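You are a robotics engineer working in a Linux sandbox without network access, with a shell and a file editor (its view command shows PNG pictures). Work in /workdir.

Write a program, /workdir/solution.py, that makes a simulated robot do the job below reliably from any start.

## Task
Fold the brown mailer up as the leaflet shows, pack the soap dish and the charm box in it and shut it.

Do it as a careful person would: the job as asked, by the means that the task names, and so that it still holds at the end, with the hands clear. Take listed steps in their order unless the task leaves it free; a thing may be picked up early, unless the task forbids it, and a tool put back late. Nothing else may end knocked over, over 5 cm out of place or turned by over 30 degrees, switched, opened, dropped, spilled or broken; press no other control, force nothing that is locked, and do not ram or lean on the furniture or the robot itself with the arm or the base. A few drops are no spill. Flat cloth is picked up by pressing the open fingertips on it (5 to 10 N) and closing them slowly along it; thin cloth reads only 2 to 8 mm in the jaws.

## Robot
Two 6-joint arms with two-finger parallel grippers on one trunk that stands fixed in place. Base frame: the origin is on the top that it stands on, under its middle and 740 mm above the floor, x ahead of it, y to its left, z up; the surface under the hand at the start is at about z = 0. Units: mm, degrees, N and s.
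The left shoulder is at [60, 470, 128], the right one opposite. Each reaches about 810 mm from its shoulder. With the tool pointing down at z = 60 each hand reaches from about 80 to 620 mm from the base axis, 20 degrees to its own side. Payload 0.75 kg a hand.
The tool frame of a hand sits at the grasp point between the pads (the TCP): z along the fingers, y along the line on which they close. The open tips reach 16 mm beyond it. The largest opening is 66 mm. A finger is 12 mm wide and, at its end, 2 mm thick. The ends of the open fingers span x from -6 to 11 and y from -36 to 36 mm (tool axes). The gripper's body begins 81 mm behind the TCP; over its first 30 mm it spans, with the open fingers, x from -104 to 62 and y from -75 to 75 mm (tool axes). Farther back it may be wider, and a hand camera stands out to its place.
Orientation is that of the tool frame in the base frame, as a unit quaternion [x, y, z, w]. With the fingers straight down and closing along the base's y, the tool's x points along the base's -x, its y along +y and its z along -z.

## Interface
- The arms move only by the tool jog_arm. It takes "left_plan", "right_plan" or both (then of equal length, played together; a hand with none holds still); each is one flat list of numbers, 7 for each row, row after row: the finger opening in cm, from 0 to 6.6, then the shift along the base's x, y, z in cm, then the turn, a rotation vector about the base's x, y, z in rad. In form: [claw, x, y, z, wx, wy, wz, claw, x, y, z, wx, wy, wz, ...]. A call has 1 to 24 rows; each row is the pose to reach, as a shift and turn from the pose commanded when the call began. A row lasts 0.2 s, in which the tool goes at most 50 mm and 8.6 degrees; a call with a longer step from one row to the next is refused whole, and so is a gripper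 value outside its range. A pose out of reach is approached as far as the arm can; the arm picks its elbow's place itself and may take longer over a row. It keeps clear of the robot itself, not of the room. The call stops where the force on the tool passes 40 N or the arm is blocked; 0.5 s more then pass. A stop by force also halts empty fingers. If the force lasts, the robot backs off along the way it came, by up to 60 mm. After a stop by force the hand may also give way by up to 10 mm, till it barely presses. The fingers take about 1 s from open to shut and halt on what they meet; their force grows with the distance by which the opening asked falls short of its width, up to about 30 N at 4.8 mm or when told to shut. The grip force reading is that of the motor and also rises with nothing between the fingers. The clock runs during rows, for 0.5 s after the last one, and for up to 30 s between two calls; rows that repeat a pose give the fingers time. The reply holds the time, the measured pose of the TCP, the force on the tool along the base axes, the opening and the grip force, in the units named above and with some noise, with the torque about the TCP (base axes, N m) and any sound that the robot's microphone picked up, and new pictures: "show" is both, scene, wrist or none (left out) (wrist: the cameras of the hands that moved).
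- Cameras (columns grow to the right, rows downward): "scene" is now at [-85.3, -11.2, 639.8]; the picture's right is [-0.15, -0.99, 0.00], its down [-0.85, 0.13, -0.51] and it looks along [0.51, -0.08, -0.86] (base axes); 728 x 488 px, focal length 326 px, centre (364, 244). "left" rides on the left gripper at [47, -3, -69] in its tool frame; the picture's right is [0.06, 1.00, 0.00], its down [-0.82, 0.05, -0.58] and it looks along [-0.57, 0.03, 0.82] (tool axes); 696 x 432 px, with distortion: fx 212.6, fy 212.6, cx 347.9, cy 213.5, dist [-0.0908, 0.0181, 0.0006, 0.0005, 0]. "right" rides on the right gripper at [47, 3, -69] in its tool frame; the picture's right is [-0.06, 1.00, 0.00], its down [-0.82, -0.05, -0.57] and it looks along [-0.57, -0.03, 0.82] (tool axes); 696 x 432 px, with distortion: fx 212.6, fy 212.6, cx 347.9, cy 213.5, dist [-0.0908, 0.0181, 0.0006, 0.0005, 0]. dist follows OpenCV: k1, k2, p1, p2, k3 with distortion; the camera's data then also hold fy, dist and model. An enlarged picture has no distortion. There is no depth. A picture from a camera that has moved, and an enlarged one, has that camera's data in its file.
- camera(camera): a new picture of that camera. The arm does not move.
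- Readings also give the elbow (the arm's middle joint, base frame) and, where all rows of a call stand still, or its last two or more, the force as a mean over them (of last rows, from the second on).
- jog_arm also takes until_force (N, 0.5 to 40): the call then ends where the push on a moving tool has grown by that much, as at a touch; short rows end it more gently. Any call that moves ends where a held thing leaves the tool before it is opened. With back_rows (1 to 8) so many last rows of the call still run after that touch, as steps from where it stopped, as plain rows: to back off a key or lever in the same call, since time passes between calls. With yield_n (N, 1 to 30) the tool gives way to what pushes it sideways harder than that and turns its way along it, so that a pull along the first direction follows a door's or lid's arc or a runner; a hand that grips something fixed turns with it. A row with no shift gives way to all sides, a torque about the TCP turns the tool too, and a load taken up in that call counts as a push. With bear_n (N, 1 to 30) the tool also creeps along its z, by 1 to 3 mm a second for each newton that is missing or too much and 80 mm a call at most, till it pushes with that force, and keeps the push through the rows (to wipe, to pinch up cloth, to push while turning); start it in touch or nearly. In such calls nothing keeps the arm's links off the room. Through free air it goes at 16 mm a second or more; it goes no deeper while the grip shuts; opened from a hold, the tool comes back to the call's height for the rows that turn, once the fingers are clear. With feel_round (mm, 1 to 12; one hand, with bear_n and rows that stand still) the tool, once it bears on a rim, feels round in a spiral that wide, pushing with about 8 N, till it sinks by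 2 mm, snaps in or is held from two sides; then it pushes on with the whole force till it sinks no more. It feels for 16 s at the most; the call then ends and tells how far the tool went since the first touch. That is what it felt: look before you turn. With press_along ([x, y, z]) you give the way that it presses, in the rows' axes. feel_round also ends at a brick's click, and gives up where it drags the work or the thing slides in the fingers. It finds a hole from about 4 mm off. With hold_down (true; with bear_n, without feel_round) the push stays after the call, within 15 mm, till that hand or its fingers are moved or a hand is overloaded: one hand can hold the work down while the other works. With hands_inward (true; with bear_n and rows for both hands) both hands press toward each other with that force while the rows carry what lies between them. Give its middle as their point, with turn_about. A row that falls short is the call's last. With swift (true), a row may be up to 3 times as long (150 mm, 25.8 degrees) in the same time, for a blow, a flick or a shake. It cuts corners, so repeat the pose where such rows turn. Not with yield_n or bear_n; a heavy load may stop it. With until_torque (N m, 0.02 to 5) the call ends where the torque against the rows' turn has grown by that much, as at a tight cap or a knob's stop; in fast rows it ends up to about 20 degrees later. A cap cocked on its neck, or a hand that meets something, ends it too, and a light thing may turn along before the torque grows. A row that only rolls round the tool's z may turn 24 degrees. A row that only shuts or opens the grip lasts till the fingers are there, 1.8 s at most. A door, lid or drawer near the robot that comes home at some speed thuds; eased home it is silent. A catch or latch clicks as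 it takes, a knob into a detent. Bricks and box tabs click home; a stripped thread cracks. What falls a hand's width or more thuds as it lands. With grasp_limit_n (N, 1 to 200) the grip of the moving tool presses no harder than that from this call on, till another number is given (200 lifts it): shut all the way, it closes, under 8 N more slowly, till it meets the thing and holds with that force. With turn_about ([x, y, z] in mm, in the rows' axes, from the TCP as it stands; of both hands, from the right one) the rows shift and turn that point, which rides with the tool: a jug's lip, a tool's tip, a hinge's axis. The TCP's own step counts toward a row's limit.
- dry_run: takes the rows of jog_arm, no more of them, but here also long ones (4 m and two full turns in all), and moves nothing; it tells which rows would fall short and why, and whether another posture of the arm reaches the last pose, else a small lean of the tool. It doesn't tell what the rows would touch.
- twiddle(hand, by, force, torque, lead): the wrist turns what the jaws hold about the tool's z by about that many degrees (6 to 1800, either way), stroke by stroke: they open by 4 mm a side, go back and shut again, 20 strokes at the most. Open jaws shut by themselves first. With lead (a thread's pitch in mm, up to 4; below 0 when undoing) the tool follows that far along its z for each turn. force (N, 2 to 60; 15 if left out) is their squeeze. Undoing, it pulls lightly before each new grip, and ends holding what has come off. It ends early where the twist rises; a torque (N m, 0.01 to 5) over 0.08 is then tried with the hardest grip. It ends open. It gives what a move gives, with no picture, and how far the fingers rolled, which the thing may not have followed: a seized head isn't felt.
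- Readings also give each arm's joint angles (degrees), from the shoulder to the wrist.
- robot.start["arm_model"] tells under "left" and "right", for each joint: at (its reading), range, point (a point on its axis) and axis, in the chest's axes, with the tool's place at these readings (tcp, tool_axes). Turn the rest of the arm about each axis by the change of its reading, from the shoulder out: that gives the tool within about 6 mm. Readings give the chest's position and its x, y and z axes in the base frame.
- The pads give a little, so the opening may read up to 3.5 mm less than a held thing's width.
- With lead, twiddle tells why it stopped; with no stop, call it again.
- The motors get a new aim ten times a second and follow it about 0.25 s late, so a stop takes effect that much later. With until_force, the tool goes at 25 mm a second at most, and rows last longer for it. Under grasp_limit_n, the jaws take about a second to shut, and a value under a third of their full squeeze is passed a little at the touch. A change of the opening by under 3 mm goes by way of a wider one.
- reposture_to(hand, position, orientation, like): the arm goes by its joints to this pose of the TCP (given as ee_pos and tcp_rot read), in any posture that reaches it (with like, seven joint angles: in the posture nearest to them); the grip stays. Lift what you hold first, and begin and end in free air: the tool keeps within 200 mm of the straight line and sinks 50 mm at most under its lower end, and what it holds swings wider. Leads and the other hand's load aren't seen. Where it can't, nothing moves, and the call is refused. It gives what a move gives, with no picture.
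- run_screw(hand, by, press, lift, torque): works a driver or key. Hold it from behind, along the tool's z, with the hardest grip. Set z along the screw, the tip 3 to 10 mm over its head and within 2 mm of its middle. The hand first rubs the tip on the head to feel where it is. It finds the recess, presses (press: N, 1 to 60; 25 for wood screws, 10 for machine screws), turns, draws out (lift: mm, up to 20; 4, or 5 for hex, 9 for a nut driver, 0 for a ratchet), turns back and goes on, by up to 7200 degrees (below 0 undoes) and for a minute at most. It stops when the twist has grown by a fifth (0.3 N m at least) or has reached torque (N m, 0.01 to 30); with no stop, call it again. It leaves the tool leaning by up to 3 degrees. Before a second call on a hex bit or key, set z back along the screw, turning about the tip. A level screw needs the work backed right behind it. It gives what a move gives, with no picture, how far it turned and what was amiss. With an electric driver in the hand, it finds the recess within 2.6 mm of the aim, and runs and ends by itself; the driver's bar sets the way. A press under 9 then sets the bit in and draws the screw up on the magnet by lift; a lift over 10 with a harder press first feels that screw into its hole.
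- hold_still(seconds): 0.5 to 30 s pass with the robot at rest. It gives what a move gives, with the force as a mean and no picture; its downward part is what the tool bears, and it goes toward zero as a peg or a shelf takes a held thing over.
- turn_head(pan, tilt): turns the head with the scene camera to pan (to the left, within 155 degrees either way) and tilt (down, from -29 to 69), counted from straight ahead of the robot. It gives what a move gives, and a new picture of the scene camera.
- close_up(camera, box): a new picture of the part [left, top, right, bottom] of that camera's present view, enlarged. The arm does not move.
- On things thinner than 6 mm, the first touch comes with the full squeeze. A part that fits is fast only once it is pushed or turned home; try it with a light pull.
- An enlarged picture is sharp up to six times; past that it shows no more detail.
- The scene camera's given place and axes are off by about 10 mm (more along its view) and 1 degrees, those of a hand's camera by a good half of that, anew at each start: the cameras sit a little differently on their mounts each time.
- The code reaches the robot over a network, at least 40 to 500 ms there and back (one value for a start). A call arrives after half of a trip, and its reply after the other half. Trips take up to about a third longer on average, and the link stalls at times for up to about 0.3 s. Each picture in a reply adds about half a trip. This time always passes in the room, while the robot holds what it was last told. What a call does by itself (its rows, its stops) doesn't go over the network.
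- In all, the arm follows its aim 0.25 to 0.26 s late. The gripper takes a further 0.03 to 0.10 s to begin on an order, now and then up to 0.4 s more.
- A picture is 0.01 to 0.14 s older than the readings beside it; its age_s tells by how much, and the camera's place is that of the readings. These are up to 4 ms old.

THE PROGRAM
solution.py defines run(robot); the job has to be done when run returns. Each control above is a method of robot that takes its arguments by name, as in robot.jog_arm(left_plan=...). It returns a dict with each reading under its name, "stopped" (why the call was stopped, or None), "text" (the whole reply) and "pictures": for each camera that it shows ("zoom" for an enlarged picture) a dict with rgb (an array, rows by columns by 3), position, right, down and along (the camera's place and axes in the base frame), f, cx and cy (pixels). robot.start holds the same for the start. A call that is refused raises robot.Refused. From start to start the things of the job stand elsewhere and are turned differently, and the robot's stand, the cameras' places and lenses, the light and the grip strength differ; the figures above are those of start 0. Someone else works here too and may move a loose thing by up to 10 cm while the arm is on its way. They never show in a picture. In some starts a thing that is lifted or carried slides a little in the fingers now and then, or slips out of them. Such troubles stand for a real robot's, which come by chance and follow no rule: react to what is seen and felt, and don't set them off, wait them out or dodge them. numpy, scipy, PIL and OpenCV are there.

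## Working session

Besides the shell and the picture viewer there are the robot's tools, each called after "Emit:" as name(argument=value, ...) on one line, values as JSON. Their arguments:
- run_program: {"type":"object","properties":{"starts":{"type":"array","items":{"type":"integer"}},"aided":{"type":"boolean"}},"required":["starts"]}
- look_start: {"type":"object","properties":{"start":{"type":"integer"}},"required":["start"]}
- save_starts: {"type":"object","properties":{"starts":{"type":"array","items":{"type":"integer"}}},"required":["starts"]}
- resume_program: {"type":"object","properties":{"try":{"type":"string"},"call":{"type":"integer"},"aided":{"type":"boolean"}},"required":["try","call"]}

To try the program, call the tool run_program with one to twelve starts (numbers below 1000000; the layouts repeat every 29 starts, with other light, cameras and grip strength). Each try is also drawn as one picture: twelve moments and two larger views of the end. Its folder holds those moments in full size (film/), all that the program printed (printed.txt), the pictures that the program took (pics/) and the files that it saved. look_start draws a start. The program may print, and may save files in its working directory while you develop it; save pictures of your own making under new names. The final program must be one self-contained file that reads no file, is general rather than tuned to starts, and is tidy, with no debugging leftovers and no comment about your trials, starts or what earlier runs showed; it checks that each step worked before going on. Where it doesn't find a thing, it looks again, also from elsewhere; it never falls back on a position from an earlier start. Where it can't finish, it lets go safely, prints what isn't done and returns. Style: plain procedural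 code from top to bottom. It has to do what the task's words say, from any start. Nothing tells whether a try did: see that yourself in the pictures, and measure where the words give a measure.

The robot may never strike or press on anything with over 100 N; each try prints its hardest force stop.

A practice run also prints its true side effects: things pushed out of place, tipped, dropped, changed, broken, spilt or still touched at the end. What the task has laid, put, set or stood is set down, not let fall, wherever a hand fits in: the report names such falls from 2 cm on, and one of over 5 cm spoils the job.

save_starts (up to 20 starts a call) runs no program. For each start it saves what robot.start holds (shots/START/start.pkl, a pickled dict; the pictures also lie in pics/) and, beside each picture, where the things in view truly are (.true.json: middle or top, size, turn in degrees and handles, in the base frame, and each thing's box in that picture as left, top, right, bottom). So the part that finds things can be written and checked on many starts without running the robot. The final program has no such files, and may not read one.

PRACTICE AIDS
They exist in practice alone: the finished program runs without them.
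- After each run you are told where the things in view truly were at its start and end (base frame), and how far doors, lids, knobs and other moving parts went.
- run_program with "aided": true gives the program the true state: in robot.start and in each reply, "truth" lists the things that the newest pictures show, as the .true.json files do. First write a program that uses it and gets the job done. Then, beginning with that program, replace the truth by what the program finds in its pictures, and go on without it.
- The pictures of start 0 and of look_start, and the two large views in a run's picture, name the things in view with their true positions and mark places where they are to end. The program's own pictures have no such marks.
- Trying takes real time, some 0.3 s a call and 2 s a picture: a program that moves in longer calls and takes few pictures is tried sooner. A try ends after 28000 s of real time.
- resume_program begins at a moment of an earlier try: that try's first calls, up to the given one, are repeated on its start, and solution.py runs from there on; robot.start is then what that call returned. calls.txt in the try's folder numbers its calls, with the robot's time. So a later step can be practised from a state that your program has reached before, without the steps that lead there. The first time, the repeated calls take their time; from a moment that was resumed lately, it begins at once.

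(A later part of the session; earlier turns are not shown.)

Emit:
run_program(starts=[1,3,14,17], aided=true)

```text
start 1: the program ran to its end; ended at 572 s after 308 calls; force stops 0; side effects: none; picture: runs/078_start1/film.png
truly, at the start (base frame, mm): brown mailer middle [202.0, 26.0, 2.0], turned 93.0 degrees; soap dish middle [235.0, 400.0, 9.0], turned 36.0 degrees; brown mailer inside top [198.0, 26.0, 3.0], turned 93.0 degrees; charm box middle [27.0, -192.0, 9.0], turned -15.0 degrees; brown mailer front wall middle [287.0, 31.0, 2.0], turned to 0.0 degrees (shut 90.0, open 0.0); brown mailer left front ear middle [293.0, -79.0, 2.0], turned to -0.0 degrees (shut 90.0, open 0.0); brown mailer left outer wall middle [209.0, -92.0, 2.0], turned to -0.0 degrees (shut 90.0, open 0.0); brown mailer right front ear middle [280.0, 140.0, 2.0], turned to -0.0 degrees (shut 90.0, open 0.0); brown mailer left wall top middle [210.0, -125.0, 2.0], turned to 0.0 degrees (shut 90.0, open 0.0); brown mailer left inner wall middle [212.0, -157.0, 2.0], turned to 0.0 degrees (shut 90.0, open 0.0); brown mailer right outer wall middle [195.0, 144.0, 2.0], turned to -0.0 degrees (shut 90.0, open 0.0); brown mailer left back ear middle [124.0, -89.0, 2.0], turned to 0.0 degrees (shut 90.0, open 0.0); brown mailer back wall middle [116.0, 21.0, 2.0], turned to -0.0 degrees (shut 90.0, open 0.0); brown mailer right wall top middle [193.0, 176.0, 2.0], turned to 0.0 degrees (shut 90.0, open 0.0); brown mailer right inner wall middle [191.0, 209.0, 2.0], turned to 0.0 degrees (shut 90.0, open 0.0); brown mailer right back ear middle [111.0, 131.0, 2.0], turned to 0.0 degrees (shut 90.0, open 0.0)
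truly, at the end (base frame, mm): brown mailer middle [228.0, -6.0, 2.0], turned 93.0 degrees; soap dish middle [235.0, 400.0, 9.0], turned 36.0 degrees; brown mailer inside top [224.0, -6.0, 3.0], turned 93.0 degrees; charm box middle [27.0, -192.0, 9.0], turned -15.0 degrees; brown mailer right inner wall middle [220.0, 170.0, 22.0], turned to -33.5 degrees (shut 90.0, open 0.0); brown mailer right wall top middle [221.0, 139.0, 28.0], turned to -6.2 degrees (shut 90.0, open 0.0); brown mailer left lid wing middle [149.0, -108.0, 113.0], turned to 0.2 degrees (shut 90.0, open 0.0); brown mailer left inner wall middle [236.0, -189.0, 3.0], turned to -0.1 degrees (shut 90.0, open 0.0); brown mailer right lid wing middle [140.0, 89.0, 113.0], turned to -0.3 degrees (shut 90.0, open 0.0); brown mailer left wall top middle [235.0, -156.0, 2.0], turned to 0.1 degrees (shut 90.0, open 0.0); brown mailer left front ear middle [269.0, -90.0, 34.0], turned to 87.6 degrees (shut 90.0, open 0.0); brown mailer right front ear middle [261.0, 84.0, 34.0], turned to 83.5 degrees (shut 90.0, open 0.0); brown mailer right outer wall middle [223.0, 109.0, 14.0], turned to 25.2 degrees (shut 90.0, open 0.0); brown mailer left outer wall middle [233.0, -124.0, 2.0], turned to 0.7 degrees (shut 90.0, open 0.0); brown mailer left back ear middle [193.0, -93.0, 35.0], turned to 87.3 degrees (shut 90.0, open 0.0); brown mailer right back ear middle [185.0, 75.0, 35.0], turned to 94.8 degrees (shut 90.0, open 0.0)
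truly, parts that move: brown mailer front wall turns from 90 (shut) to 0 (open) degrees: 0 at the start, -1.7 to 148.8 on the way, 78.9 at the end; brown mailer left front ear turns from 90 (shut) to 0 (open) degrees: -0 at the start, -28.8 to 149.9 on the way, 87.6 at the end; brown mailer left outer wall turns from 90 (shut) to 0 (open) degrees: -0 at the start, -0 to 5.7 on the way, 0.7 at the end; brown mailer right front ear turns from 90 (shut) to 0 (open) degrees: -0 at the start, -28.8 to 143 on the way, 83.5 at the end; brown mailer left wall top turns from 90 (shut) to 0 (open) degrees: 0 at the start, 0 to 0.3 on the way, 0.1 at the end; brown mailer left inner wall turns from 90 (shut) to 0 (open) degrees: 0 at the start, -0.1 to 0 on the way, -0.1 at the end; brown mailer right outer wall turns from 90 (shut) to 0 (open) degrees: -0 at the start, -0.1 to 55 on the way, 25.2 at the end; brown mailer left back ear turns from 90 (shut) to 0 (open) degrees: 0 at the start, -30.4 to 149.1 on the way, 87.3 at the end
The job is not done: a flap could not be gripped.

start 3: the program ran to its end; ended at 314 s after 148 calls; force stops 2, the hardest at 44 N; side effects: none; picture: runs/078_start3/film.png
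truly, at the start (base frame, mm): brown mailer middle [214.0, -6.0, 2.0], turned 54.0 degrees; soap dish middle [199.0, 308.0, 9.0], turned 30.0 degrees; brown mailer inside top [211.0, -3.0, 3.0], turned 54.0 degrees; charm box middle [139.0, -269.0, 9.0], turned -176.0 degrees; brown mailer right inner wall middle [321.0, 143.0, 2.0], turned to 0.0 degrees (shut 90.0, open 0.0); brown mailer right wall top middle [302.0, 117.0, 2.0], turned to 0.0 degrees (shut 90.0, open 0.0); brown mailer right outer wall middle [283.0, 90.0, 2.0], turned to -0.0 degrees (shut 90.0, open 0.0); brown mailer right front ear middle [347.0, 35.0, 2.0], turned to -0.0 degrees (shut 90.0, open 0.0); brown mailer front wall middle [284.0, -55.0, 2.0], turned to 0.0 degrees (shut 90.0, open 0.0); brown mailer left front ear middle [220.0, -144.0, 2.0], turned to -0.0 degrees (shut 90.0, open 0.0); brown mailer right back ear middle [209.0, 133.0, 2.0], turned to 0.0 degrees (shut 90.0, open 0.0); brown mailer left outer wall middle [146.0, -102.0, 2.0], turned to -0.0 degrees (shut 90.0, open 0.0); brown mailer left wall top middle [127.0, -128.0, 2.0], turned to 0.0 degrees (shut 90.0, open 0.0); brown mailer right lid wing middle [132.0, 174.0, 2.0], turned to 0.0 degrees (shut 90.0, open 0.0); brown mailer back wall middle [144.0, 44.0, 2.0], turned to -0.0 degrees (shut 90.0, open 0.0); brown mailer left inner wall middle [108.0, -155.0, 2.0], turned to 0.0 degrees (shut 90.0, open 0.0)
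truly, at the end (base frame, mm): brown mailer middle [321.0, -10.0, 2.0], turned 89.0 degrees; soap dish middle [199.0, 308.0, 9.0], turned 30.0 degrees; brown mailer inside top [317.0, -10.0, 3.0], turned 89.0 degrees; charm box middle [252.0, -347.0, 9.0], turned 164.0 degrees; brown mailer left front ear middle [381.0, -121.0, 30.0], turned to -13.0 degrees (shut 90.0, open 0.0); brown mailer left inner wall middle [317.0, -193.0, 2.0], turned to -0.0 degrees (shut 90.0, open 0.0); brown mailer right inner wall middle [326.0, 173.0, 2.0], turned to -0.0 degrees (shut 90.0, open 0.0); brown mailer right front ear middle [387.0, 98.0, 30.0], turned to -13.0 degrees (shut 90.0, open 0.0); brown mailer left wall top middle [317.0, -161.0, 2.0], turned to 0.4 degrees (shut 90.0, open 0.0); brown mailer right wall top middle [325.0, 141.0, 2.0], turned to 0.4 degrees (shut 90.0, open 0.0); brown mailer left outer wall middle [318.0, -128.0, 2.0], turned to 0.0 degrees (shut 90.0, open 0.0); brown mailer right outer wall middle [324.0, 108.0, 2.0], turned to 0.0 degrees (shut 90.0, open 0.0); brown mailer left back ear middle [234.0, -117.0, 2.0], turned to 0.2 degrees (shut 90.0, open 0.0); brown mailer right back ear middle [239.0, 102.0, 2.0], turned to 0.5 degrees (shut 90.0, open 0.0); brown mailer front wall middle [379.0, -11.0, 31.0], turned to 88.2 degrees (shut 90.0, open 0.0); brown mailer left lid wing middle [148.0, -104.0, 2.0], turned to 0.4 degrees (shut 90.0, open 0.0)
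truly, parts that move: brown mailer right inner wall turns from 90 (shut) to 0 (open) degrees: 0 at the start, 0 to 0 on the way, -0 at the end; brown mailer right wall top turns from 90 (shut) to 0 (open) degrees: 0 at the start, 0 to 0.6 on the way, 0.4 at the end; brown mailer right outer wall turns from 90 (shut) to 0 (open) degrees: -0 at the start, -0.1 to 0.5 on the way, 0 at the end; brown mailer right front ear turns from 90 (shut) to 0 (open) degrees: -0 at the start, -27.9 to -0 on the way, -13 at the end; brown mailer front wall turns from 90 (shut) to 0 (open) degrees: 0 at the start, -0.1 to 148.6 on the way, 88.2 at the end; brown mailer left front ear turns from 90 (shut) to 0 (open) degrees: -0 at the start, -27.9 to 0.1 on the way, -13 at the end; brown mailer right back ear turns from 90 (shut) to 0 (open) degrees: 0 at the start, 0 to 0.5 on the way, 0.5 at the end; brown mailer left outer wall turns from 90 (shut) to 0 (open) degrees: -0 at the start, -0.1 to 0.2 on the way, 0 at the end
The job is not done: the back wall would not stay up.

start 14: the program ran to its end; ended at 816 s after 411 calls; force stops 0; side effects: none; picture: runs/078_start14/film.png
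truly, at the start (base frame, mm): brown mailer middle [188.0, -48.0, 2.0], turned 53.0 degrees; soap dish middle [235.0, 227.0, 9.0], turned -167.0 degrees; brown mailer inside top [185.0, -46.0, 3.0], turned 53.0 degrees; charm box middle [149.0, -296.0, 9.0], turned -20.0 degrees; brown mailer right front ear middle [322.0, -10.0, 2.0], turned to -0.0 degrees (shut 90.0, open 0.0); brown mailer right inner wall middle [298.0, 99.0, 2.0], turned to 0.0 degrees (shut 90.0, open 0.0); brown mailer right wall top middle [278.0, 73.0, 2.0], turned to 0.0 degrees (shut 90.0, open 0.0); brown mailer right outer wall middle [259.0, 47.0, 2.0], turned to -0.0 degrees (shut 90.0, open 0.0); brown mailer front wall middle [257.0, -99.0, 2.0], turned to 0.0 degrees (shut 90.0, open 0.0); brown mailer right back ear middle [186.0, 91.0, 2.0], turned to 0.0 degrees (shut 90.0, open 0.0); brown mailer left front ear middle [191.0, -187.0, 2.0], turned to -0.0 degrees (shut 90.0, open 0.0); brown mailer back wall middle [119.0, 3.0, 2.0], turned to -0.0 degrees (shut 90.0, open 0.0); brown mailer left outer wall middle [118.0, -143.0, 2.0], turned to -0.0 degrees (shut 90.0, open 0.0); brown mailer right lid wing middle [110.0, 133.0, 2.0], turned to 0.0 degrees (shut 90.0, open 0.0); brown mailer left wall top middle [98.0, -169.0, 2.0], turned to 0.0 degrees (shut 90.0, open 0.0); brown mailer left inner wall middle [79.0, -195.0, 2.0], turned to 0.0 degrees (shut 90.0, open 0.0)
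truly, at the end (base frame, mm): brown mailer middle [234.0, -3.0, 2.0], turned 88.0 degrees; brown mailer left lid wing middle [233.0, -81.0, 72.0], turned to 88.1 degrees (shut 90.0, open 0.0); brown mailer left wall top middle [230.0, -89.0, 60.0], turned to 92.8 degrees (shut 90.0, open 0.0); brown mailer right lid wing middle [240.0, 74.0, 72.0], turned to 88.1 degrees (shut 90.0, open 0.0); brown mailer right wall top middle [237.0, 82.0, 60.0], turned to 93.2 degrees (shut 90.0, open 0.0); brown mailer left front ear middle [263.0, -90.0, 31.0], turned to 89.5 degrees (shut 90.0, open 0.0); brown mailer left outer wall middle [230.0, -92.0, 31.0], turned to 89.5 degrees (shut 90.0, open 0.0); brown mailer left inner wall middle [230.0, -85.0, 31.0], turned to 86.5 degrees (shut 90.0, open 0.0); brown mailer right outer wall middle [237.0, 85.0, 31.0], turned to 89.5 degrees (shut 90.0, open 0.0); brown mailer tuck flap middle [291.0, -6.0, 135.0], turned to -6.4 degrees (shut 90.0, open 0.0); brown mailer lid middle [225.0, -3.0, 90.0], turned to 56.7 degrees (shut 90.0, open 0.0); brown mailer front wall middle [292.0, -6.0, 31.0], turned to 86.5 degrees (shut 90.0, open 0.0); brown mailer back wall middle [178.0, -1.0, 31.0], turned to 91.1 degrees (shut 90.0, open 0.0)
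truly, parts that move: brown mailer right front ear turns from 90 (shut) to 0 (open) degrees: -0 at the start, -22.3 to 149.2 on the way, 89.5 at the end; brown mailer right inner wall turns from 90 (shut) to 0 (open) degrees: 0 at the start, 0 to 109.3 on the way, 86.1 at the end; brown mailer right wall top turns from 90 (shut) to 0 (open) degrees: 0 at the start, -3.1 to 98.2 on the way, 93.2 at the end; brown mailer right outer wall turns from 90 (shut) to 0 (open) degrees: -0 at the start, -0.1 to 90.5 on the way, 89.5 at the end; brown mailer front wall turns from 90 (shut) to 0 (open) degrees: 0 at the start, 0 to 146.2 on the way, 86.5 at the end; brown mailer right back ear turns from 90 (shut) to 0 (open) degrees: 0 at the start, -35 to 155.4 on the way, 89.5 at the end; brown mailer left front ear turns from 90 (shut) to 0 (open) degrees: -0 at the start, -22.3 to 150.4 on the way, 89.5 at the end; brown mailer back wall turns from 90 (shut) to 0 (open) degrees: -0 at the start, -0.1 to 150 on the way, 91.1 at the end
The job is not done: the lid would not stay shut.

start 17: the program ran to its end; ended at 848 s after 418 calls; force stops 0; side effects: none; picture: runs/078_start17/film.png
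truly, at the start (base frame, mm): brown mailer middle [195.0, 46.0, 2.0], turned 111.0 degrees; soap dish middle [270.0, 399.0, 9.0], turned -55.0 degrees; brown mailer inside top [191.0, 45.0, 3.0], turned 111.0 degrees; charm box middle [205.0, -271.0, 9.0], turned -166.0 degrees; brown mailer left front ear middle [313.0, -27.0, 2.0], turned to -0.0 degrees (shut 90.0, open 0.0); brown mailer left inner wall middle [260.0, -125.0, 2.0], turned to 0.0 degrees (shut 90.0, open 0.0); brown mailer left wall top middle [249.0, -95.0, 2.0], turned to 0.0 degrees (shut 90.0, open 0.0); brown mailer left outer wall middle [237.0, -64.0, 2.0], turned to -0.0 degrees (shut 90.0, open 0.0); brown mailer front wall middle [275.0, 76.0, 2.0], turned to 0.0 degrees (shut 90.0, open 0.0); brown mailer left back ear middle [155.0, -87.0, 2.0], turned to 0.0 degrees (shut 90.0, open 0.0); brown mailer right front ear middle [235.0, 179.0, 2.0], turned to -0.0 degrees (shut 90.0, open 0.0); brown mailer back wall middle [115.0, 15.0, 2.0], turned to -0.0 degrees (shut 90.0, open 0.0); brown mailer left lid wing middle [70.0, -107.0, 2.0], turned to 0.0 degrees (shut 90.0, open 0.0); brown mailer right wall top middle [142.0, 187.0, 2.0], turned to 0.0 degrees (shut 90.0, open 0.0); brown mailer right inner wall middle [130.0, 217.0, 2.0], turned to 0.0 degrees (shut 90.0, open 0.0); brown mailer right outer wall middle [153.0, 156.0, 2.0], turned to -0.0 degrees (shut 90.0, open 0.0)
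truly, at the end (base frame, mm): brown mailer middle [240.0, -3.0, 2.0], turned 97.0 degrees; brown mailer left lid wing middle [253.0, -79.0, 70.0], turned to 88.1 degrees (shut 90.0, open 0.0); brown mailer left wall top middle [250.0, -87.0, 61.0], turned to 80.3 degrees (shut 90.0, open 0.0); brown mailer right lid wing middle [235.0, 75.0, 70.0], turned to 88.1 degrees (shut 90.0, open 0.0); brown mailer right wall top middle [231.0, 82.0, 60.0], turned to 93.4 degrees (shut 90.0, open 0.0); brown mailer left outer wall middle [251.0, -91.0, 31.0], turned to 89.6 degrees (shut 90.0, open 0.0); brown mailer left front ear middle [284.0, -83.0, 31.0], turned to 89.5 degrees (shut 90.0, open 0.0); brown mailer left inner wall middle [250.0, -84.0, 33.0], turned to 98.9 degrees (shut 90.0, open 0.0); brown mailer right front ear middle [264.0, 86.0, 31.0], turned to 89.5 degrees (shut 90.0, open 0.0); brown mailer right outer wall middle [230.0, 85.0, 31.0], turned to 89.5 degrees (shut 90.0, open 0.0); brown mailer right inner wall middle [231.0, 78.0, 31.0], turned to 85.9 degrees (shut 90.0, open 0.0); brown mailer tuck flap middle [297.0, 4.0, 135.0], turned to -15.6 degrees (shut 90.0, open 0.0); brown mailer lid middle [233.0, -4.0, 88.0], turned to 58.2 degrees (shut 90.0, open 0.0); brown mailer front wall middle [299.0, 4.0, 31.0], turned to 85.9 degrees (shut 90.0, open 0.0); brown mailer back wall middle [185.0, -9.0, 31.0], turned to 91.3 degrees (shut 90.0, open 0.0)
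truly, parts that move: brown mailer left front ear turns from 90 (shut) to 0 (open) degrees: -0 at the start, -31.6 to 151.5 on the way, 89.5 at the end; brown mailer left inner wall turns from 90 (shut) to 0 (open) degrees: 0 at the start, 0 to 109.2 on the way, 98.9 at the end; brown mailer left wall top turns from 90 (shut) to 0 (open) degrees: 0 at the start, -1.1 to 97.9 on the way, 80.3 at the end; brown mailer left outer wall turns from 90 (shut) to 0 (open) degrees: -0 at the start, -0.1 to 90.4 on the way, 89.6 at the end; brown mailer front wall turns from 90 (shut) to 0 (open) degrees: 0 at the start, -1 to 149.5 on the way, 85.9 at the end; brown mailer left back ear turns from 90 (shut) to 0 (open) degrees: 0 at the start, -35.9 to 150.2 on the way, 89.5 at the end; brown mailer right front ear turns from 90 (shut) to 0 (open) degrees: -0 at the start, -31.6 to 152.3 on the way, 89.5 at the end; brown mailer back wall turns from 90 (shut) to 0 (open) degrees: -0 at the start, -0.1 to 150.2 on the way, 91.3 at the end
The job is not done: the lid would not stay shut.
```

```bash
cd /workdir; for s in 1 3 14 17; do echo == $s; grep MARK runs/078_start$s/log.txt | awk '{printf "%s %s %s %s; ", $2,$3,$(NF-1),$NF}'; echo; done; sed -n '/MARK.*front wall/,$p' runs/078_start3/log.txt | cut -c1-200
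```

```text
== 1
21 surveyed 31.7 03:40:51; 25 room 39.5 03:40:59; 67 front 109.9 03:42:37; 78 front 140.1 03:43:29; 103 gripped 191.9 03:44:31; 111 back 206.6 03:44:56; 124 back 240.3 03:45:47; 142 slid 263.1 03:46:21; 173 ears 322.0 03:47:46; 204 ears 380.8 03:49:08; 
== 3
21 surveyed 33.6 03:40:51; 41 room 71.9 03:41:33; 75 front 140.7 03:43:01; 86 front 171.6 03:43:53; 123 gripped 255.7 03:45:30; 131 back 271.3 03:45:48; 
== 14
21 surveyed 31.6 03:40:49; 43 room 78.4 03:41:36; 69 front 130.3 03:42:48; 80 front 160.4 03:43:37; 104 gripped 211.4 03:44:40; 112 back 225.9 03:45:03; 125 back 259.7 03:45:52; 143 slid 283.0 03:46:26; 174 ears 341.5 03:47:50; 204 ears 399.8 03:49:11; 220 side 440.1 03:50:08; 230 deep 469.2 03:50:47; 241 side 482.4 03:51:09; 254 side 519.3 03:52:01; 259 deep 533.2 03:52:22; 273 side 550.0 03:52:53; 297 packed 589.5 03:53:42; 320 packed 628.1 03:54:31; 343 wing 674.4 03:55:35; 367 wing 722.2 03:56:39; 381 creased 758.5 03:57:28; 389 bent 771.3 03:57:47; 394 entered 779.2 03:58:01; 
== 17
21 surveyed 32.5 03:40:50; 39 room 63.8 03:41:22; 65 front 116.2 03:42:36; 76 front 146.9 03:43:24; 113 gripped 231.5 03:45:05; 121 back 246.8 03:45:29; 134 back 282.0 03:46:22; 152 slid 304.8 03:46:56; 183 ears 365.5 03:48:23; 212 ears 424.2 03:49:43; 228 side 465.9 03:50:37; 238 deep 495.5 03:51:20; 249 side 509.1 03:51:42; 266 side 551.2 03:52:37; 271 deep 566.1 03:52:59; 282 side 579.8 03:53:23; 306 packed 620.9 03:54:13; 330 packed 659.9 03:55:01; 354 wing 708.5 03:56:07; 374 wing 752.6 03:57:08; 388 creased 789.5 03:57:56; 396 bent 802.9 03:58:17; 401 entered 810.6 03:58:32; 
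MARK 86 front wall t 171.6 03:43:53
  92 edge l[127.7 181.3   0.5] F[11  0  1]w41 r[ 26.5 170.    4.6] F[ 0 -2 24]w0  [(324, 7, 2, 88.0, 0)]
  93 arc l[104.5 182.5  36.9] F[ 1  0 -1]w40 r[ 27.  170.1   4.6] F[-1 -2 24]w0  [(324, 7, 2, 88.0, 0)]
  97 pried l[139.3 180.   11.2] F[0 1 0]w30 r[ 27.  170.1   4.6] F[ 0 -2 25]w0  [(324, 7, 2, 88.0, 0)]
   | stopped in row 11 (right hand): the force on the tool passed its limit at 44 N (the readings are from after the stop); the commanded pose is now the measured one
  100 grip l[107.8 177.5  10. ] F[ 0 -1 -1]w0 r[ 32.1 169.6   5.2] F[ 0 -1  1]w0 Z=2 [(324, -2, 2, 88.0, 0)]
   locate [324.3  -3.8  87.9] [-0.9 -9.   0.6] front=88 front ear1=-13 front ear-1=-13 | true fw=88 lfe=-13 rfe=-13 [(324, -3, 2, 88.0, 0)]
  112 edge l[127.5 182.7   0.9] F[8 0 1]w41 r[ 26.2 166.7   5. ] F[-2 -4 24]w0  [(323, -2, 2, 88.0, 0)]
  113 arc l[106.9 184.6  37.2] F[ 1 -1 -2]w41 r[ 26.4 166.7   5. ] F[-4 -2 23]w0  [(323, -2, 2, 88.0, 0)]
  117 pried l[142.1 180.2   9.6] F[-2 -1  0]w30 r[ 26.4 166.7   5. ] F[-3 -3 23]w0  [(323, -2, 2, 88.0, 0)]
   | stopped in row 2 (right hand): the force on the tool passed its limit at 42 N (the readings are from after the stop); the commanded pose is now the measured one
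  120 grip l[102.1 180.5  14.5] F[-1  1  0]w10 r[ 33.6 168.4   4.9] F[0 0 4]w0 Z=2 [(322, -8, 2, 89.0, 0)]
MARK 123 gripped t 255.7 03:45:30
  124 (15, 50, 8, 0) l[ 95.5 169.7  51.9] F[ 0 -1 -2]w0 r[72.  -5.7  4. ] F[ 2  4 19]w0 Z=2 fw=88 lfe=-13 [(322, -8, 2, 89.0, 0)]
  125 (35, 45, 25, 0) l[ 97.3 143.   85.7] F[ 0  0 -1]w0 r[72.  -5.8  3.9] F[ 1  1 19]w0 Z=2 fw=88 lfe=-13 [(322, -8, 2, 89.0, 0)]
  126 (60, 36, 42, 0) l[103.3  98.1 110.5] F[1 1 0]w0 r[72.  -5.9  4. ] F[ 0  1 19]w0 fw=88 lfe=-13 [(322, -8, 2, 89.0, 0)]
  127 (80, 25, 50, 2) l[108.9  59.1 117.3] F[1 2 1]w0 r[72.  -5.9  4. ] F[-1  1 18]w0 fw=88 lfe=-13 rfe=-13 [(322, -8, 2, 89.0, 0)]
  128 (97, 15, 55, 8) l[111.1  33.1 106.2] F[1 1 0]w0 r[72.  -5.9  4. ] F[ 0  2 19]w0 fw=88 lfe=-13 rfe=-13 [(322, -8, 2, 89.0, 0)]
  130 115 l[111.1   5.   98.4] F[1 2 0]w0 r[163.4  -5.8  73.6] F[-1 -1 -1]w0 fw=88 lfe=-13 rfe=-13 [(321, -10, 2, 89.0, 0)]
  131 135 l[106.8 -22.3  81.8] F[2 3 0]w0 r[163.6  -5.6  73.5] F[-1 -2 -1]w0 fw=88 lfe=-13 rfe=-13 [(321, -10, 2, 89.0, 0)]
MARK 131 back over t 271.3 03:45:48
  134 pressed l[105.6 -35.9  68.8] F[ 1  4 -1]w0 r[80.8 12.1  8.7] F[0 0 2]w0 fw=88 lfe=-13 rfe=-13 [(321, -10, 2, 89.0, 0)]
  135 dwelt l[105.2 -37.2  68.9] F[1 1 0]w0 r[82.5 12.6  6.7] F[0 1 0]w0 fw=88 lfe=-13 rfe=-13 [(321, -10, 2, 89.0, 0)]
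  137 back l[108.6  39.6 111. ] F[-1 -2  0]w0 fw=88 lfe=-13 rfe=-13 [(321, -10, 2, 89.0, 0)]
  139 free l[161.4  51.  153.2] F[-2 -2  0]w30 lfe=-13 rfe=-13 [(321, -10, 2, 89.0, 0)]
   locate [321.8 -10.7  88.1] [-2.4 -6.9  0.2] front=88 back=7 wing1=-11 back ear1=-7 front ear1=-13 back ear-1=-7 front ear-1=-12 | true fw=88 lfe=-13 rfe=-13 [(321, -10, 2, 89.0, 0)]
  144 trouble fw=88 lfe=-13 rfe=-13 [(321, -10, 2, 89.0, 0)]
  147 end fw=88 lfe=-13 rfe=-13 [(321, -10, 2, 89.0, 0)]
```

```bash
cd /workdir && cat > lg.sh <<'E'
#!/bin/bash
# lg.sh RUN START from to  : compact log
sed -n "/${3:-.}/,/${4:-NEVER}/p" runs/$(printf %03d $1)_start$2/log.txt | sed -E 's/ +/ /g; s/\[ /[/g; s/ \]/]/g; s/locate (\[[^]]*\] \[[^]]*\]).*\| true/loc \1/; s/ [0-9]{2}:[0-9:]+$//; s/(l|r)(fe|be|ow)=(-13|90|89) //g' | cut -c1-${W:-190}
E
chmod +x lg.sh; for s in 1 3 14 17; do echo == $s; ./lg.sh 78 $s | grep -E " (edge|arc|grip|stood|pried) |stopped|MARK.*(front|back) wall|MARK.*side up" | grep -v pried | sed -E 's/ [a-zA-Z]+=-?[0-9]+//g; s/\[\(/(/' | cut -c1-125; done
```

```text
== 1
 63 edge l[49.8 -113.6 -4.] F[-2 -8 -1]w51 r[31.6 -12.2 4.6] F[-1 0 22]w0 (316, 9, 2, 90.0, 0)]
 64 arc l[56.4 -96.6 25.1] F[0 -10 -1]w52 r[30.9 -7.9 4.8] F[-1 4 23]w0 (309, 9, 2, 94.0, 0)]
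 65 stood l[56.8 -66.8 39.4] F[-2 -6 0]w36 r[30.9 -7.6 4.8] F[-1 1 22]w0 (309, 9, 2, 94.0, 0)]
 66 grip l[53. -63.6 43.3] F[4 6 1]w3 r[31.7 -9.3 4.5] F[-1 1 22]w0 (312, 8, 2, 92.0, 0)]
MARK 78 front wall t 140.1
 92 edge l[126.7 183.5 -1.7] F[14 1 9]w41 r[27.9 169.4 5.5] F[-2 -2 22]w0 (325, 9, 2, 91.0, 0)]
 93 arc l[113.1 184.4 31.2] F[17 3 10]w42 r[29.3 169.6 5.4] F[1 -2 22]w0 (325, 8, 2, 91.0, 0)]
 100 grip l[92.6 181. 20.1] F[-2 -1 4]w2 r[29.4 169.6 5.4] F[-1 -2 22]w0 (325, 8, 2, 91.0, 0)]
MARK 124 back wall t 240.3
 210 edge l[210.4 -6.7 -0.7] F[10 2 8]w41 r[25.4 -17.7 2.7] F[-2 -1 23]w0 (229, 6, 2, 94.0, 0)]
 211 arc l[184.9 -4. 42.7] F[3 0 -1]w41 r[25.6 -17.7 2.7] F[-3 -3 23]w0 (229, 6, 2, 94.0, 0)]
 218 grip l[177. -9.3 25.8] F[0 0 1]w0 r[31.1 -17.9 2.7] F[6 0 28]w0 (230, 0, 2, 93.0, 0)]
 230 edge l[203.7 -6.6 2.8] F[6 0 3]w40 r[19.7 -15.3 2.8] F[-6 -2 21]w0 (230, 2, 2, 93.0, 0)]
 231 arc l[178.5 -2.8 47.] F[2 1 0]w40 r[20. -14.8 2.9] F[-8 -3 20]w0 (230, 2, 2, 93.0, 0)]
 238 grip l[174.3 -9.7 25.5] F[0 0 1]w0 r[20.4 -14.8 2.7] F[-6 -3 22]w0 (230, 1, 2, 93.0, 0)]
 250 edge l[207.7 -9.3 0.9] F[7 1 3]w40 r[24.5 -17.7 2.9] F[-1 -2 24]w0 (229, -1, 2, 93.0, 0)]
 251 arc l[178.2 -3.9 46.5] F[2 1 -1]w40 r[24.7 -17.7 2.9] F[-2 -2 21]w0 (229, -1, 2, 93.0, 0)]
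 258 grip l[175.1 -9.3 25.5] F[-1 -1 0]w0 r[24.8 -17.6 2.9] F[-2 -1 23]w0 (229, -1, 2, 93.0, 0)]
 270 edge l[207.2 -9.9 1.] F[10 0 5]w40 r[23.8 -14.5 2.8] F[-1 -3 23]w0 (228, -3, 2, 93.0, 0)]
 271 arc l[177.5 -3.9 45.6] F[2 1 0]w40 r[24.6 -14.3 2.8] F[-2 -2 20]w0 (228, -4, 2, 93.0, 0)]
 278 grip l[174.7 -10.1 26.2] F[0 -1 1]w0 r[24.8 -14.1 2.7] F[-1 -1 21]w0 (228, -4, 2, 93.0, 0)]
 290 edge l[207.4 -8.4 0.2] F[9 1 4]w41 r[25.1 -17.7 2.9] F[0 -1 23]w0 (228, -6, 2, 93.0, 0)]
 291 arc l[177.6 -2.3 46.1] F[1 0 0]w41 r[25.4 -17.6 2.9] F[-1 -1 22]w0 (228, -6, 2, 93.0, 0)]
 298 grip l[176.3 -9. 27.5] F[-1 0 1]w0 r[25.4 -17.5 2.9] F[0 -1 22]w0 (228, -6, 2, 93.0, 0)]
== 3
 71 edge l[49.2 -112.5 -5.] F[-2 -7 0]w52 r[30.1 -14.7 5.5] F[-3 -1 24]w0 (320, 4, 2, 89.0, 0)]
 72 arc l[54.3 -97.3 23.5] F[-2 -11 -1]w52 r[29.9 -10.7 5.2] F[-2 2 26]w0 (314, 3, 2, 93.0, 0)]
 73 stood l[54.8 -70.3 39.8] F[-2 -7 0]w37 r[29.8 -10.3 5.2] F[-3 -1 24]w0 (313, 3, 2, 93.0, 0)]
 74 grip l[51.8 -63.6 44.1] F[5 6 4]w3 r[30.4 -11. 5.2] F[-2 0 24]w0 (314, 3, 2, 92.0, 0)]
MARK 86 front wall t 171.6
 92 edge l[127.7 181.3 0.5] F[11 0 1]w41 r[26.5 170. 4.6] F[0 -2 24]w0 (324, 7, 2, 88.0, 0)]
 93 arc l[104.5 182.5 36.9] F[1 0 -1]w40 r[27. 170.1 4.6] F[-1 -2 24]w0 (324, 7, 2, 88.0, 0)]
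 | stopped in row 11 (right hand): the force on the tool passed its limit at 44 N (the readings are from after the stop); the
 100 grip l[107.8 177.5 10.] F[0 -1 -1]w0 r[32.1 169.6 5.2] F[0 -1 1]w0 (324, -2, 2, 88.0, 0)]
 112 edge l[127.5 182.7 0.9] F[8 0 1]w41 r[26.2 166.7 5.] F[-2 -4 24]w0 (323, -2, 2, 88.0, 0)]
 113 arc l[106.9 184.6 37.2] F[1 -1 -2]w41 r[26.4 166.7 5.] F[-4 -2 23]w0 (323, -2, 2, 88.0, 0)]
 | stopped in row 2 (right hand): the force on the tool passed its limit at 42 N (the readings are from after the stop); the 
 120 grip l[102.1 180.5 14.5] F[-1 1 0]w10 r[33.6 168.4 4.9] F[0 0 4]w0 (322, -8, 2, 89.0, 0)]
== 14
 65 edge l[45.5 -111.8 -7.3] F[-1 -7 -2]w51 r[29.3 -13.2 4.2] F[-3 0 24]w0 (322, -2, 2, 88.0, 0)]
 66 arc l[51.2 -95.9 21.2] F[-2 -9 -1]w51 r[28.9 -8.9 4.] F[-2 2 25]w0 (315, -2, 2, 91.0, 0)]
 67 stood l[51.4 -70.8 37.2] F[-3 -6 1]w36 r[28.9 -8.8 4.] F[-3 1 24]w0 (315, -2, 2, 91.0, 0)]
 68 grip l[48.1 -63.4 41.2] F[6 7 3]w3 r[29.5 -9.8 4.4] F[-3 0 24]w0 (316, -2, 2, 90.0, 0)]
MARK 80 front wall t 160.4
 94 edge l[127.8 180.4 -0.9] F[15 1 11]w42 r[23.8 170.2 5.2] F[-2 -3 27]w0 (333, -3, 2, 88.0, 0)]
 95 arc l[117.1 180.8 28.7] F[17 -1 9]w42 r[24.9 170.4 5.1] F[1 -2 28]w0 (333, -5, 2, 88.0, 0)]
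 101 grip l[91.7 180.2 18.5] F[-2 -1 2]w2 r[25. 170.5 5.1] F[-1 -1 26]w0 (333, -5, 2, 88.0, 0)]
MARK 125 back wall t 259.7
 210 edge l[210.4 -7.1 -0.1] F[11 2 6]w41 r[24.6 -16.8 2.7] F[-3 -3 23]w0 (238, -4, 2, 89.0, 0)]
 211 arc l[185.2 -7.7 47.] F[10 1 8]w41 r[26. -16.7 2.8] F[0 -2 23]w0 (238, -6, 2, 89.0, 0)]
 217 grip l[165.6 -9.1 27.4] F[-10 -1 0]w2 r[25.9 -16.4 2.8] F[-3 -3 21]w0 (238, -6, 2, 89.0, 0)]
MARK 220 side up t 440.1
 | stopped in row 3 (left hand): the held thing left the tool; the commanded pose is now the measured one
 245 edge l[26.3 -16.5 1.9] F[-2 -2 20]w0 r[212.5 -9. 0.7] F[12 4 10]w41 (237, -4, 2, 88.0, 0)]
 246 arc l[28.2 -16.1 1.9] F[-1 -2 20]w0 r[186.6 -7.2 45.8] F[4 -1 1]w40 (237, -2, 2, 88.0, 0)]
 251 grip l[27.8 -15.7 2.1] F[-4 -2 17]w0 r[166.9 -10.9 29.2] F[-11 -1 0]w2 (236, -2, 2, 88.0, 0)]
MARK 254 side up t 519.3
 | stopped in row 3 (right hand): the held thing left the tool; the commanded pose is now the measured one
 | stopped in row 2 (right hand): the held thing left the tool; the commanded pose is now the measured one
 | stopped in row 1 (right hand): the held thing left the tool; the commanded pose is now the measured one
 | stopped in row 1 (right hand): the held thing left the tool; the commanded pose is now the measured one
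== 17
 61 edge l[47.3 -112.2 -7.2] F[-1 -6 -1]w52 r[30.8 -14.6 6.3] F[-1 0 25]w0 (318, 0, 2, 91.0, 0)]
 62 arc l[53.3 -98.3 20.2] F[-2 -9 -1]w53 r[29.6 -10.6 6.4] F[1 3 27]w0 (312, 0, 2, 95.0, 0)]
 63 stood l[53.1 -73.4 37.4] F[-2 -6 1]w37 r[29.3 -10.1 6.4] F[-1 2 24]w0 (311, 0, 2, 95.0, 0)]
 64 grip l[51.5 -64.3 40.7] F[6 5 2]w4 r[29.7 -10.6 6.4] F[0 0 24]w0 (312, -1, 2, 95.0, 0)]
MARK 76 front wall t 146.9
 82 edge l[127. 183. 0.6] F[9 0 1]w41 r[25.6 169.7 6.] F[-2 -2 22]w0 (321, 1, 2, 90.0, 0)]
 83 arc l[105.8 183.1 37.6] F[1 0 0]w40 r[25.7 169.7 6.] F[-2 -2 22]w0 (321, 1, 2, 90.0, 0)]
 90 grip l[93.6 180.3 20.4] F[0 0 1]w0 r[25.8 169.8 6.] F[-3 -2 22]w0 (321, 1, 2, 90.0, 0)]
 102 edge l[127.7 182.7 0.4] F[11 0 5]w42 r[25.3 171. 6.] F[-3 -1 24]w0 (320, 1, 2, 90.0, 0)]
 103 arc l[107.3 183.8 33.8] F[-1 0 -1]w40 r[25.6 171.1 6.] F[-2 -2 25]w0 (320, 1, 2, 90.0, 0)]
 110 grip l[93.9 182.5 18.7] F[-7 1 0]w2 r[25.7 171.1 6.] F[-3 -2 23]w0 (320, 1, 2, 90.0, 0)]
MARK 134 back wall t 282.0
 218 edge l[210.4 -9.5 0.4] F[12 3 10]w41 r[21.4 -16.6 4.1] F[-3 -3 18]w0 (231, -2, 2, 91.0, 0)]
 219 arc l[186.7 -10. 45.6] F[11 2 8]w41 r[24.5 -16.2 3.9] F[-1 -1 21]w0 (231, -4, 2, 90.0, 0)]
 225 grip l[167.7 -8.8 30.] F[-11 -1 0]w2 r[24. -15.8 4.] F[-4 -2 18]w0 (230, -4, 2, 91.0, 0)]
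MARK 228 side up t 465.9
 | stopped in row 2 (left hand): the held thing left the tool; the commanded pose is now the measured one
 255 edge l[22.1 -15.3 2.7] F[-2 -1 23]w0 r[211. -10.5 0.9] F[8 1 2]w41 (230, -2, 2, 91.0, 0)]
 256 arc l[23.1 -15.2 2.5] F[-1 0 22]w0 r[188.1 -10.1 46.7] F[9 0 6]w41 (230, -1, 2, 91.0, 0)]
 263 grip l[23.2 -15.1 2.5] F[-4 0 20]w0 r[167.7 -8.7 30.6] F[-11 -1 0]w2 (230, -1, 2, 91.0, 0)]
MARK 266 side up t 551.2
 | stopped in row 2 (right hand): the held thing left the tool; the commanded pose is now the measured one
```

```bash
cd /workdir && for s in 14 17; do echo == $s; ./lg.sh 78 $s "MARK.*wing" | tail -32 | sed -E 's/ (bw|fw|liw|riw|lwt|rwt)=-?[0-9]+//g'; done
```

```text
== 14
 376 lid l[83.9 -38. 62.8] F[2 0 19]w0 r[8.2 60.6 199.1] F[3 -1 0]w2 Z=115 llwg=84 rlwg=81 [(232, -2, 2, 88.0, 0)]
 377 30 l[83.9 -37.9 62.7] F[2 2 20]w0 r[8.4 42. 195.8] F[-1 -1 1]w2 Z=115 llwg=84 l=4 rlwg=81 tf=25 [(232, -2, 2, 88.0, 0)]
 378 60 l[83.8 -37.9 62.7] F[2 1 19]w0 r[8.5 37.9 185.5] F[-1 0 1]w2 Z=115 llwg=84 rlwg=81 tf=60 [(232, -2, 2, 88.0, 0)]
 379 84 l[83.8 -37.9 62.7] F[2 1 18]w0 r[8.4 47.6 172.7] F[-3 -2 1]w2 Z=115 llwg=84 l=-6 rlwg=81 tf=91 [(232, -2, 2, 88.0, 0)]
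 381 tuck l[83.4 -37.6 62.7] F[3 0 18]w0 r[34.8 -0.2 208.6] F[0 0 -1]w30 Z=115 llwg=84 rlwg=81 tf=53 [(232, -2, 2, 88.0, 0)]
MARK 381 creased t 758.5
 385 (1, 56) l[83.3 -37.6 62.7] F[1 1 18]w0 r[9.3 22.8 195.8] F[-1 0 3]w66 Z=115 llwg=84 l=4 rlwg=81 tf=61 [(231, -2, 2, 88.0, 0)]
 386 (4, 75) l[83.3 -37.6 62.7] F[1 0 18]w0 r[9.6 11.1 180.3] F[0 -1 4]w66 Z=115 llwg=84 l=7 rlwg=81 tf=79 [(231, -2, 2, 88.0, 0)]
 387 (10, 95) l[83.3 -37.6 62.7] F[2 -1 18]w0 r[9.5 2. 162.8] F[0 0 4]w66 Z=115 llwg=84 l=12 rlwg=81 tf=96 [(231, -2, 2, 88.0, 0)]
 388 (16, 110) l[83.3 -37.6 62.7] F[1 0 19]w0 r[9.4 -1.8 150.1] F[0 -1 4]w66 Z=114 llwg=84 l=15 rlwg=81 tf=108 [(231, -2, 2, 88.0, 0)]
 389 (20, 118) l[83.3 -37.6 62.7] F[2 0 19]w0 r[8.7 -4.2 141.5] F[-1 -1 4]w66 Z=115 llwg=84 l=14 rlwg=81 tf=116 [(231, -2, 2, 88.0, 0)]
MARK 389 bent t 771.3
 390 22 l[83.8 -38. 62.8] F[4 0 20]w0 r[8.4 8.8 135.5] F[10 9 5]w46 Z=116 llwg=83 l=-2 rlwg=81 tf=71 [(232, -2, 2, 88.0, 0)]
 391 35 l[84.5 -38.5 62.5] F[4 -1 21]w0 r[6.5 -5.2 125.7] F[14 10 12]w45 Z=116 llwg=83 l=10 rlwg=81 tf=72 [(233, -2, 3, 88.0, 1)]
 392 50 l[84.4 -38.8 62.6] F[3 1 19]w0 r[7.6 -22.3 106.2] F[14 8 14]w46 Z=110 llwg=83 l=26 rlwg=84 tf=70 [(233, -2, 2, 88.0, 0)]
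 393 60 l[85.5 -39.8 62.3] F[6 0 20]w0 r[6.6 -25.1 97.2] F[18 10 19]w44 Z=107 llwg=84 l=31 rlwg=86 tf=75 [(236, -1, 2, 89.0, 0)]
 394 68 l[85.8 -40.1 62.4] F[6 0 20]w0 r[6.1 -37.7 79.1] F[11 4 16]w46 Z=98 llwg=88 l=45 rlwg=89 tf=68 [(236, -1, 2, 89.0, 0)]
MARK 394 entered t 779.2
 395 68 l[85.9 -40.1 62.4] F[5 0 19]w0 r[7.1 -3.2 114.3] F[6 2 17]w56 Z=99 llwg=88 l=45 rlwg=89 tf=44 [(236, -1, 2, 89.0, 0)]
 | 
 396 72 l[85.8 -40.1 62.4] F[4 0 19]w0 r[8. -19.6 90.5] F[-3 -3 3]w65 Z=79 llwg=88 l=68 rlwg=88 tf=-18 [(236, -1, 2, 89.0, 0)]
 | 
 397 80 l[85.8 -40.1 62.4] F[4 0 19]w0 r[8.4 -23.2 80.9] F[-3 -3 4]w62 Z=73 llwg=89 l=76 rlwg=88 tf=-35 [(236, -1, 2, 89.0, 0)]
 | 
 398 88 l[85.7 -40.1 62.4] F[3 1 19]w0 r[8.4 -25.1 68.8] F[0 -2 5]w62 Z=64 llwg=89 l=86 rlwg=88 tf=-47 [(236, -1, 2, 89.0, 0)]
 | 
 399 pressed l[85.7 -40.1 62.4] F[3 -1 18]w0 r[9.5 -24.8 62.3] F[-3 -2 11]w62 Z=59 llwg=89 l=90 rlwg=88 tf=-52 [(236, -1, 2, 89.0, 0)]
 | 
 401 off l[85.3 -40. 62.5] F[3 0 18]w0 r[11.4 -23.9 143.8] F[1 0 -2]w61 Z=89 llwg=88 l=58 rlwg=89 tf=-6 [(236, -1, 2, 89.0, 0)]
 loc [232.9 0.2 89.] [6.1 -1.7 -0.] llwg=88 rlwg=88 tf=-6 [(234, -3, 2, 88.0, 0)]
 407 trouble Z=90 llwg=88 l=57 rlwg=88 tf=-6 [(234, -3, 2, 88.0, 0)]
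 410 end Z=90 llwg=88 l=57 rlwg=88 tf=-6 [(234, -3, 2, 88.0, 0)]
== 17
 383 lid l[84.2 -37.7 63.5] F[1 -1 17]w0 r[9.2 61.5 198.5] F[4 1 0]w2 Z=115 llwg=85 l=2 rlwg=83 [(232, 0, 2, 91.0, 0)]
 384 30 l[84.2 -37.7 63.5] F[2 0 16]w0 r[9. 43.6 196.] F[0 0 0]w2 Z=115 llwg=85 l=5 rlwg=83 tf=23 [(232, 0, 2, 91.0, 0)]
 385 60 l[84.1 -37.6 63.5] F[2 0 16]w0 r[8.7 38.6 186.1] F[0 0 2]w2 Z=115 llwg=85 l=2 rlwg=83 tf=58 [(232, 0, 2, 91.0, 0)]
 386 84 l[84.1 -37.6 63.5] F[1 -1 16]w0 r[8.6 46.5 174.2] F[-4 -3 2]w2 Z=115 llwg=85 l=-4 rlwg=83 tf=89 [(232, 0, 2, 91.0, 0)]
 388 tuck l[84. -37.5 63.5] F[1 -1 15]w0 r[35.5 -0.4 210.3] F[1 2 -1]w30 Z=115 llwg=85 rlwg=83 tf=52 [(232, 0, 2, 91.0, 0)]
MARK 388 creased t 789.5
 392 (1, 56) l[84. -37.5 63.6] F[1 0 16]w0 r[7.3 21. 197.8] F[0 0 2]w66 Z=115 llwg=85 l=4 rlwg=83 tf=60 [(232, 0, 2, 91.0, 0)]
 393 (4, 75) l[84. -37.5 63.6] F[1 0 16]w0 r[7.4 10. 183.6] F[-1 0 3]w66 Z=115 llwg=85 l=6 rlwg=83 tf=75 [(232, 0, 2, 91.0, 0)]
 394 (10, 95) l[84. -37.5 63.6] F[3 0 15]w0 r[7.5 -0.9 165.4] F[0 0 3]w66 Z=115 llwg=85 l=12 rlwg=83 tf=91 [(232, 0, 2, 91.0, 0)]
 395 (16, 110) l[84. -37.5 63.6] F[0 0 16]w0 r[5.5 -5.1 151.6] F[0 0 4]w66 Z=114 llwg=85 l=14 rlwg=83 tf=105 [(232, 0, 2, 91.0, 0)]
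 396 (20, 118) l[84. -37.5 63.6] F[1 -2 16]w0 r[6.5 -4.9 140.6] F[0 1 2]w66 Z=115 llwg=85 l=3 rlwg=83 tf=59 [(232, 0, 2, 91.0, 0)]
MARK 396 bent t 802.9
 397 22 l[84.1 -37.6 63.6] F[2 0 16]w0 r[5.6 1.5 137.8] F[6 5 2]w37 Z=114 llwg=85 l=13 rlwg=83 tf=22 [(232, 0, 2, 91.0, 0)]
 398 35 l[84. -37.7 63.6] F[1 -1 15]w0 r[4.8 -15.2 123.2] F[4 4 2]w37 Z=109 llwg=85 l=26 rlwg=83 tf=22 [(233, -1, 2, 92.0, 0)]
 399 50 l[83.8 -38.1 62.9] F[0 -1 14]w0 r[1.1 -22.4 105.6] F[6 8 8]w38 Z=107 llwg=86 l=32 rlwg=84 tf=40 [(239, -2, 2, 95.0, 0)]
 400 60 l[84.1 -38.4 62.9] F[1 0 15]w0 r[-2.2 -27.7 91.] F[-2 4 9]w40 Z=103 llwg=87 l=38 rlwg=88 tf=51 [(241, -3, 2, 97.0, 0)]
 401 68 l[84.1 -38.4 62.9] F[-1 1 15]w0 r[-2.9 -31.3 80.2] F[-3 2 11]w40 Z=97 llwg=88 l=46 rlwg=88 tf=51 [(241, -3, 2, 97.0, 0)]
MARK 401 entered t 810.6
 402 68 l[84.1 -38.4 62.9] F[0 -1 15]w0 r[2.3 -13.9 102.6] F[-3 -1 5]w43 Z=88 llwg=88 l=58 rlwg=88 tf=-7 [(241, -3, 2, 96.0, 0)]
 | 
 403 72 l[84.1 -38.4 62.9] F[1 0 15]w0 r[4.1 -15. 90.1] F[-2 -1 3]w63 Z=80 llwg=88 l=68 rlwg=88 tf=-27 [(241, -3, 2, 96.0, 0)]
 | 
 404 80 l[84.1 -38.4 62.9] F[-1 -2 15]w0 r[4.1 -18. 81.5] F[-1 0 4]w62 Z=73 llwg=89 l=75 rlwg=88 tf=-42 [(241, -3, 2, 96.0, 0)]
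 | 
 405 88 l[84.1 -38.4 62.9] F[0 0 15]w0 r[3.8 -20. 71.8] F[0 1 6]w62 Z=66 llwg=89 l=83 rlwg=88 tf=-52 [(241, -3, 2, 96.0, 0)]
 | 
 406 pressed l[84.1 -38.4 62.9] F[0 -2 16]w0 r[4.3 -20.4 62.4] F[-2 -2 10]w62 Z=58 llwg=89 l=91 rlwg=88 tf=-61 [(241, -3, 2, 96.0, 0)]
 | 
 408 off l[84.1 -38.3 62.9] F[1 -1 14]w0 r[8.4 -21.4 145.5] F[1 0 -1]w61 Z=88 llwg=88 l=59 rlwg=88 tf=-16 [(241, -3, 2, 96.0, 0)]
 loc [299.2 4.3 92.4] [63.6 3.3 0.9] Z=88 llwg=88 l=58 rlwg=88 tf=-16 [(240, -3, 2, 97.0, 0)]
 414 trouble Z=88 llwg=88 l=58 rlwg=88 tf=-16 [(240, -3, 2, 97.0, 0)]
 417 end Z=88 llwg=88 l=58 rlwg=88 tf=-16 [(240, -3, 2, 97.0, 0)]
```

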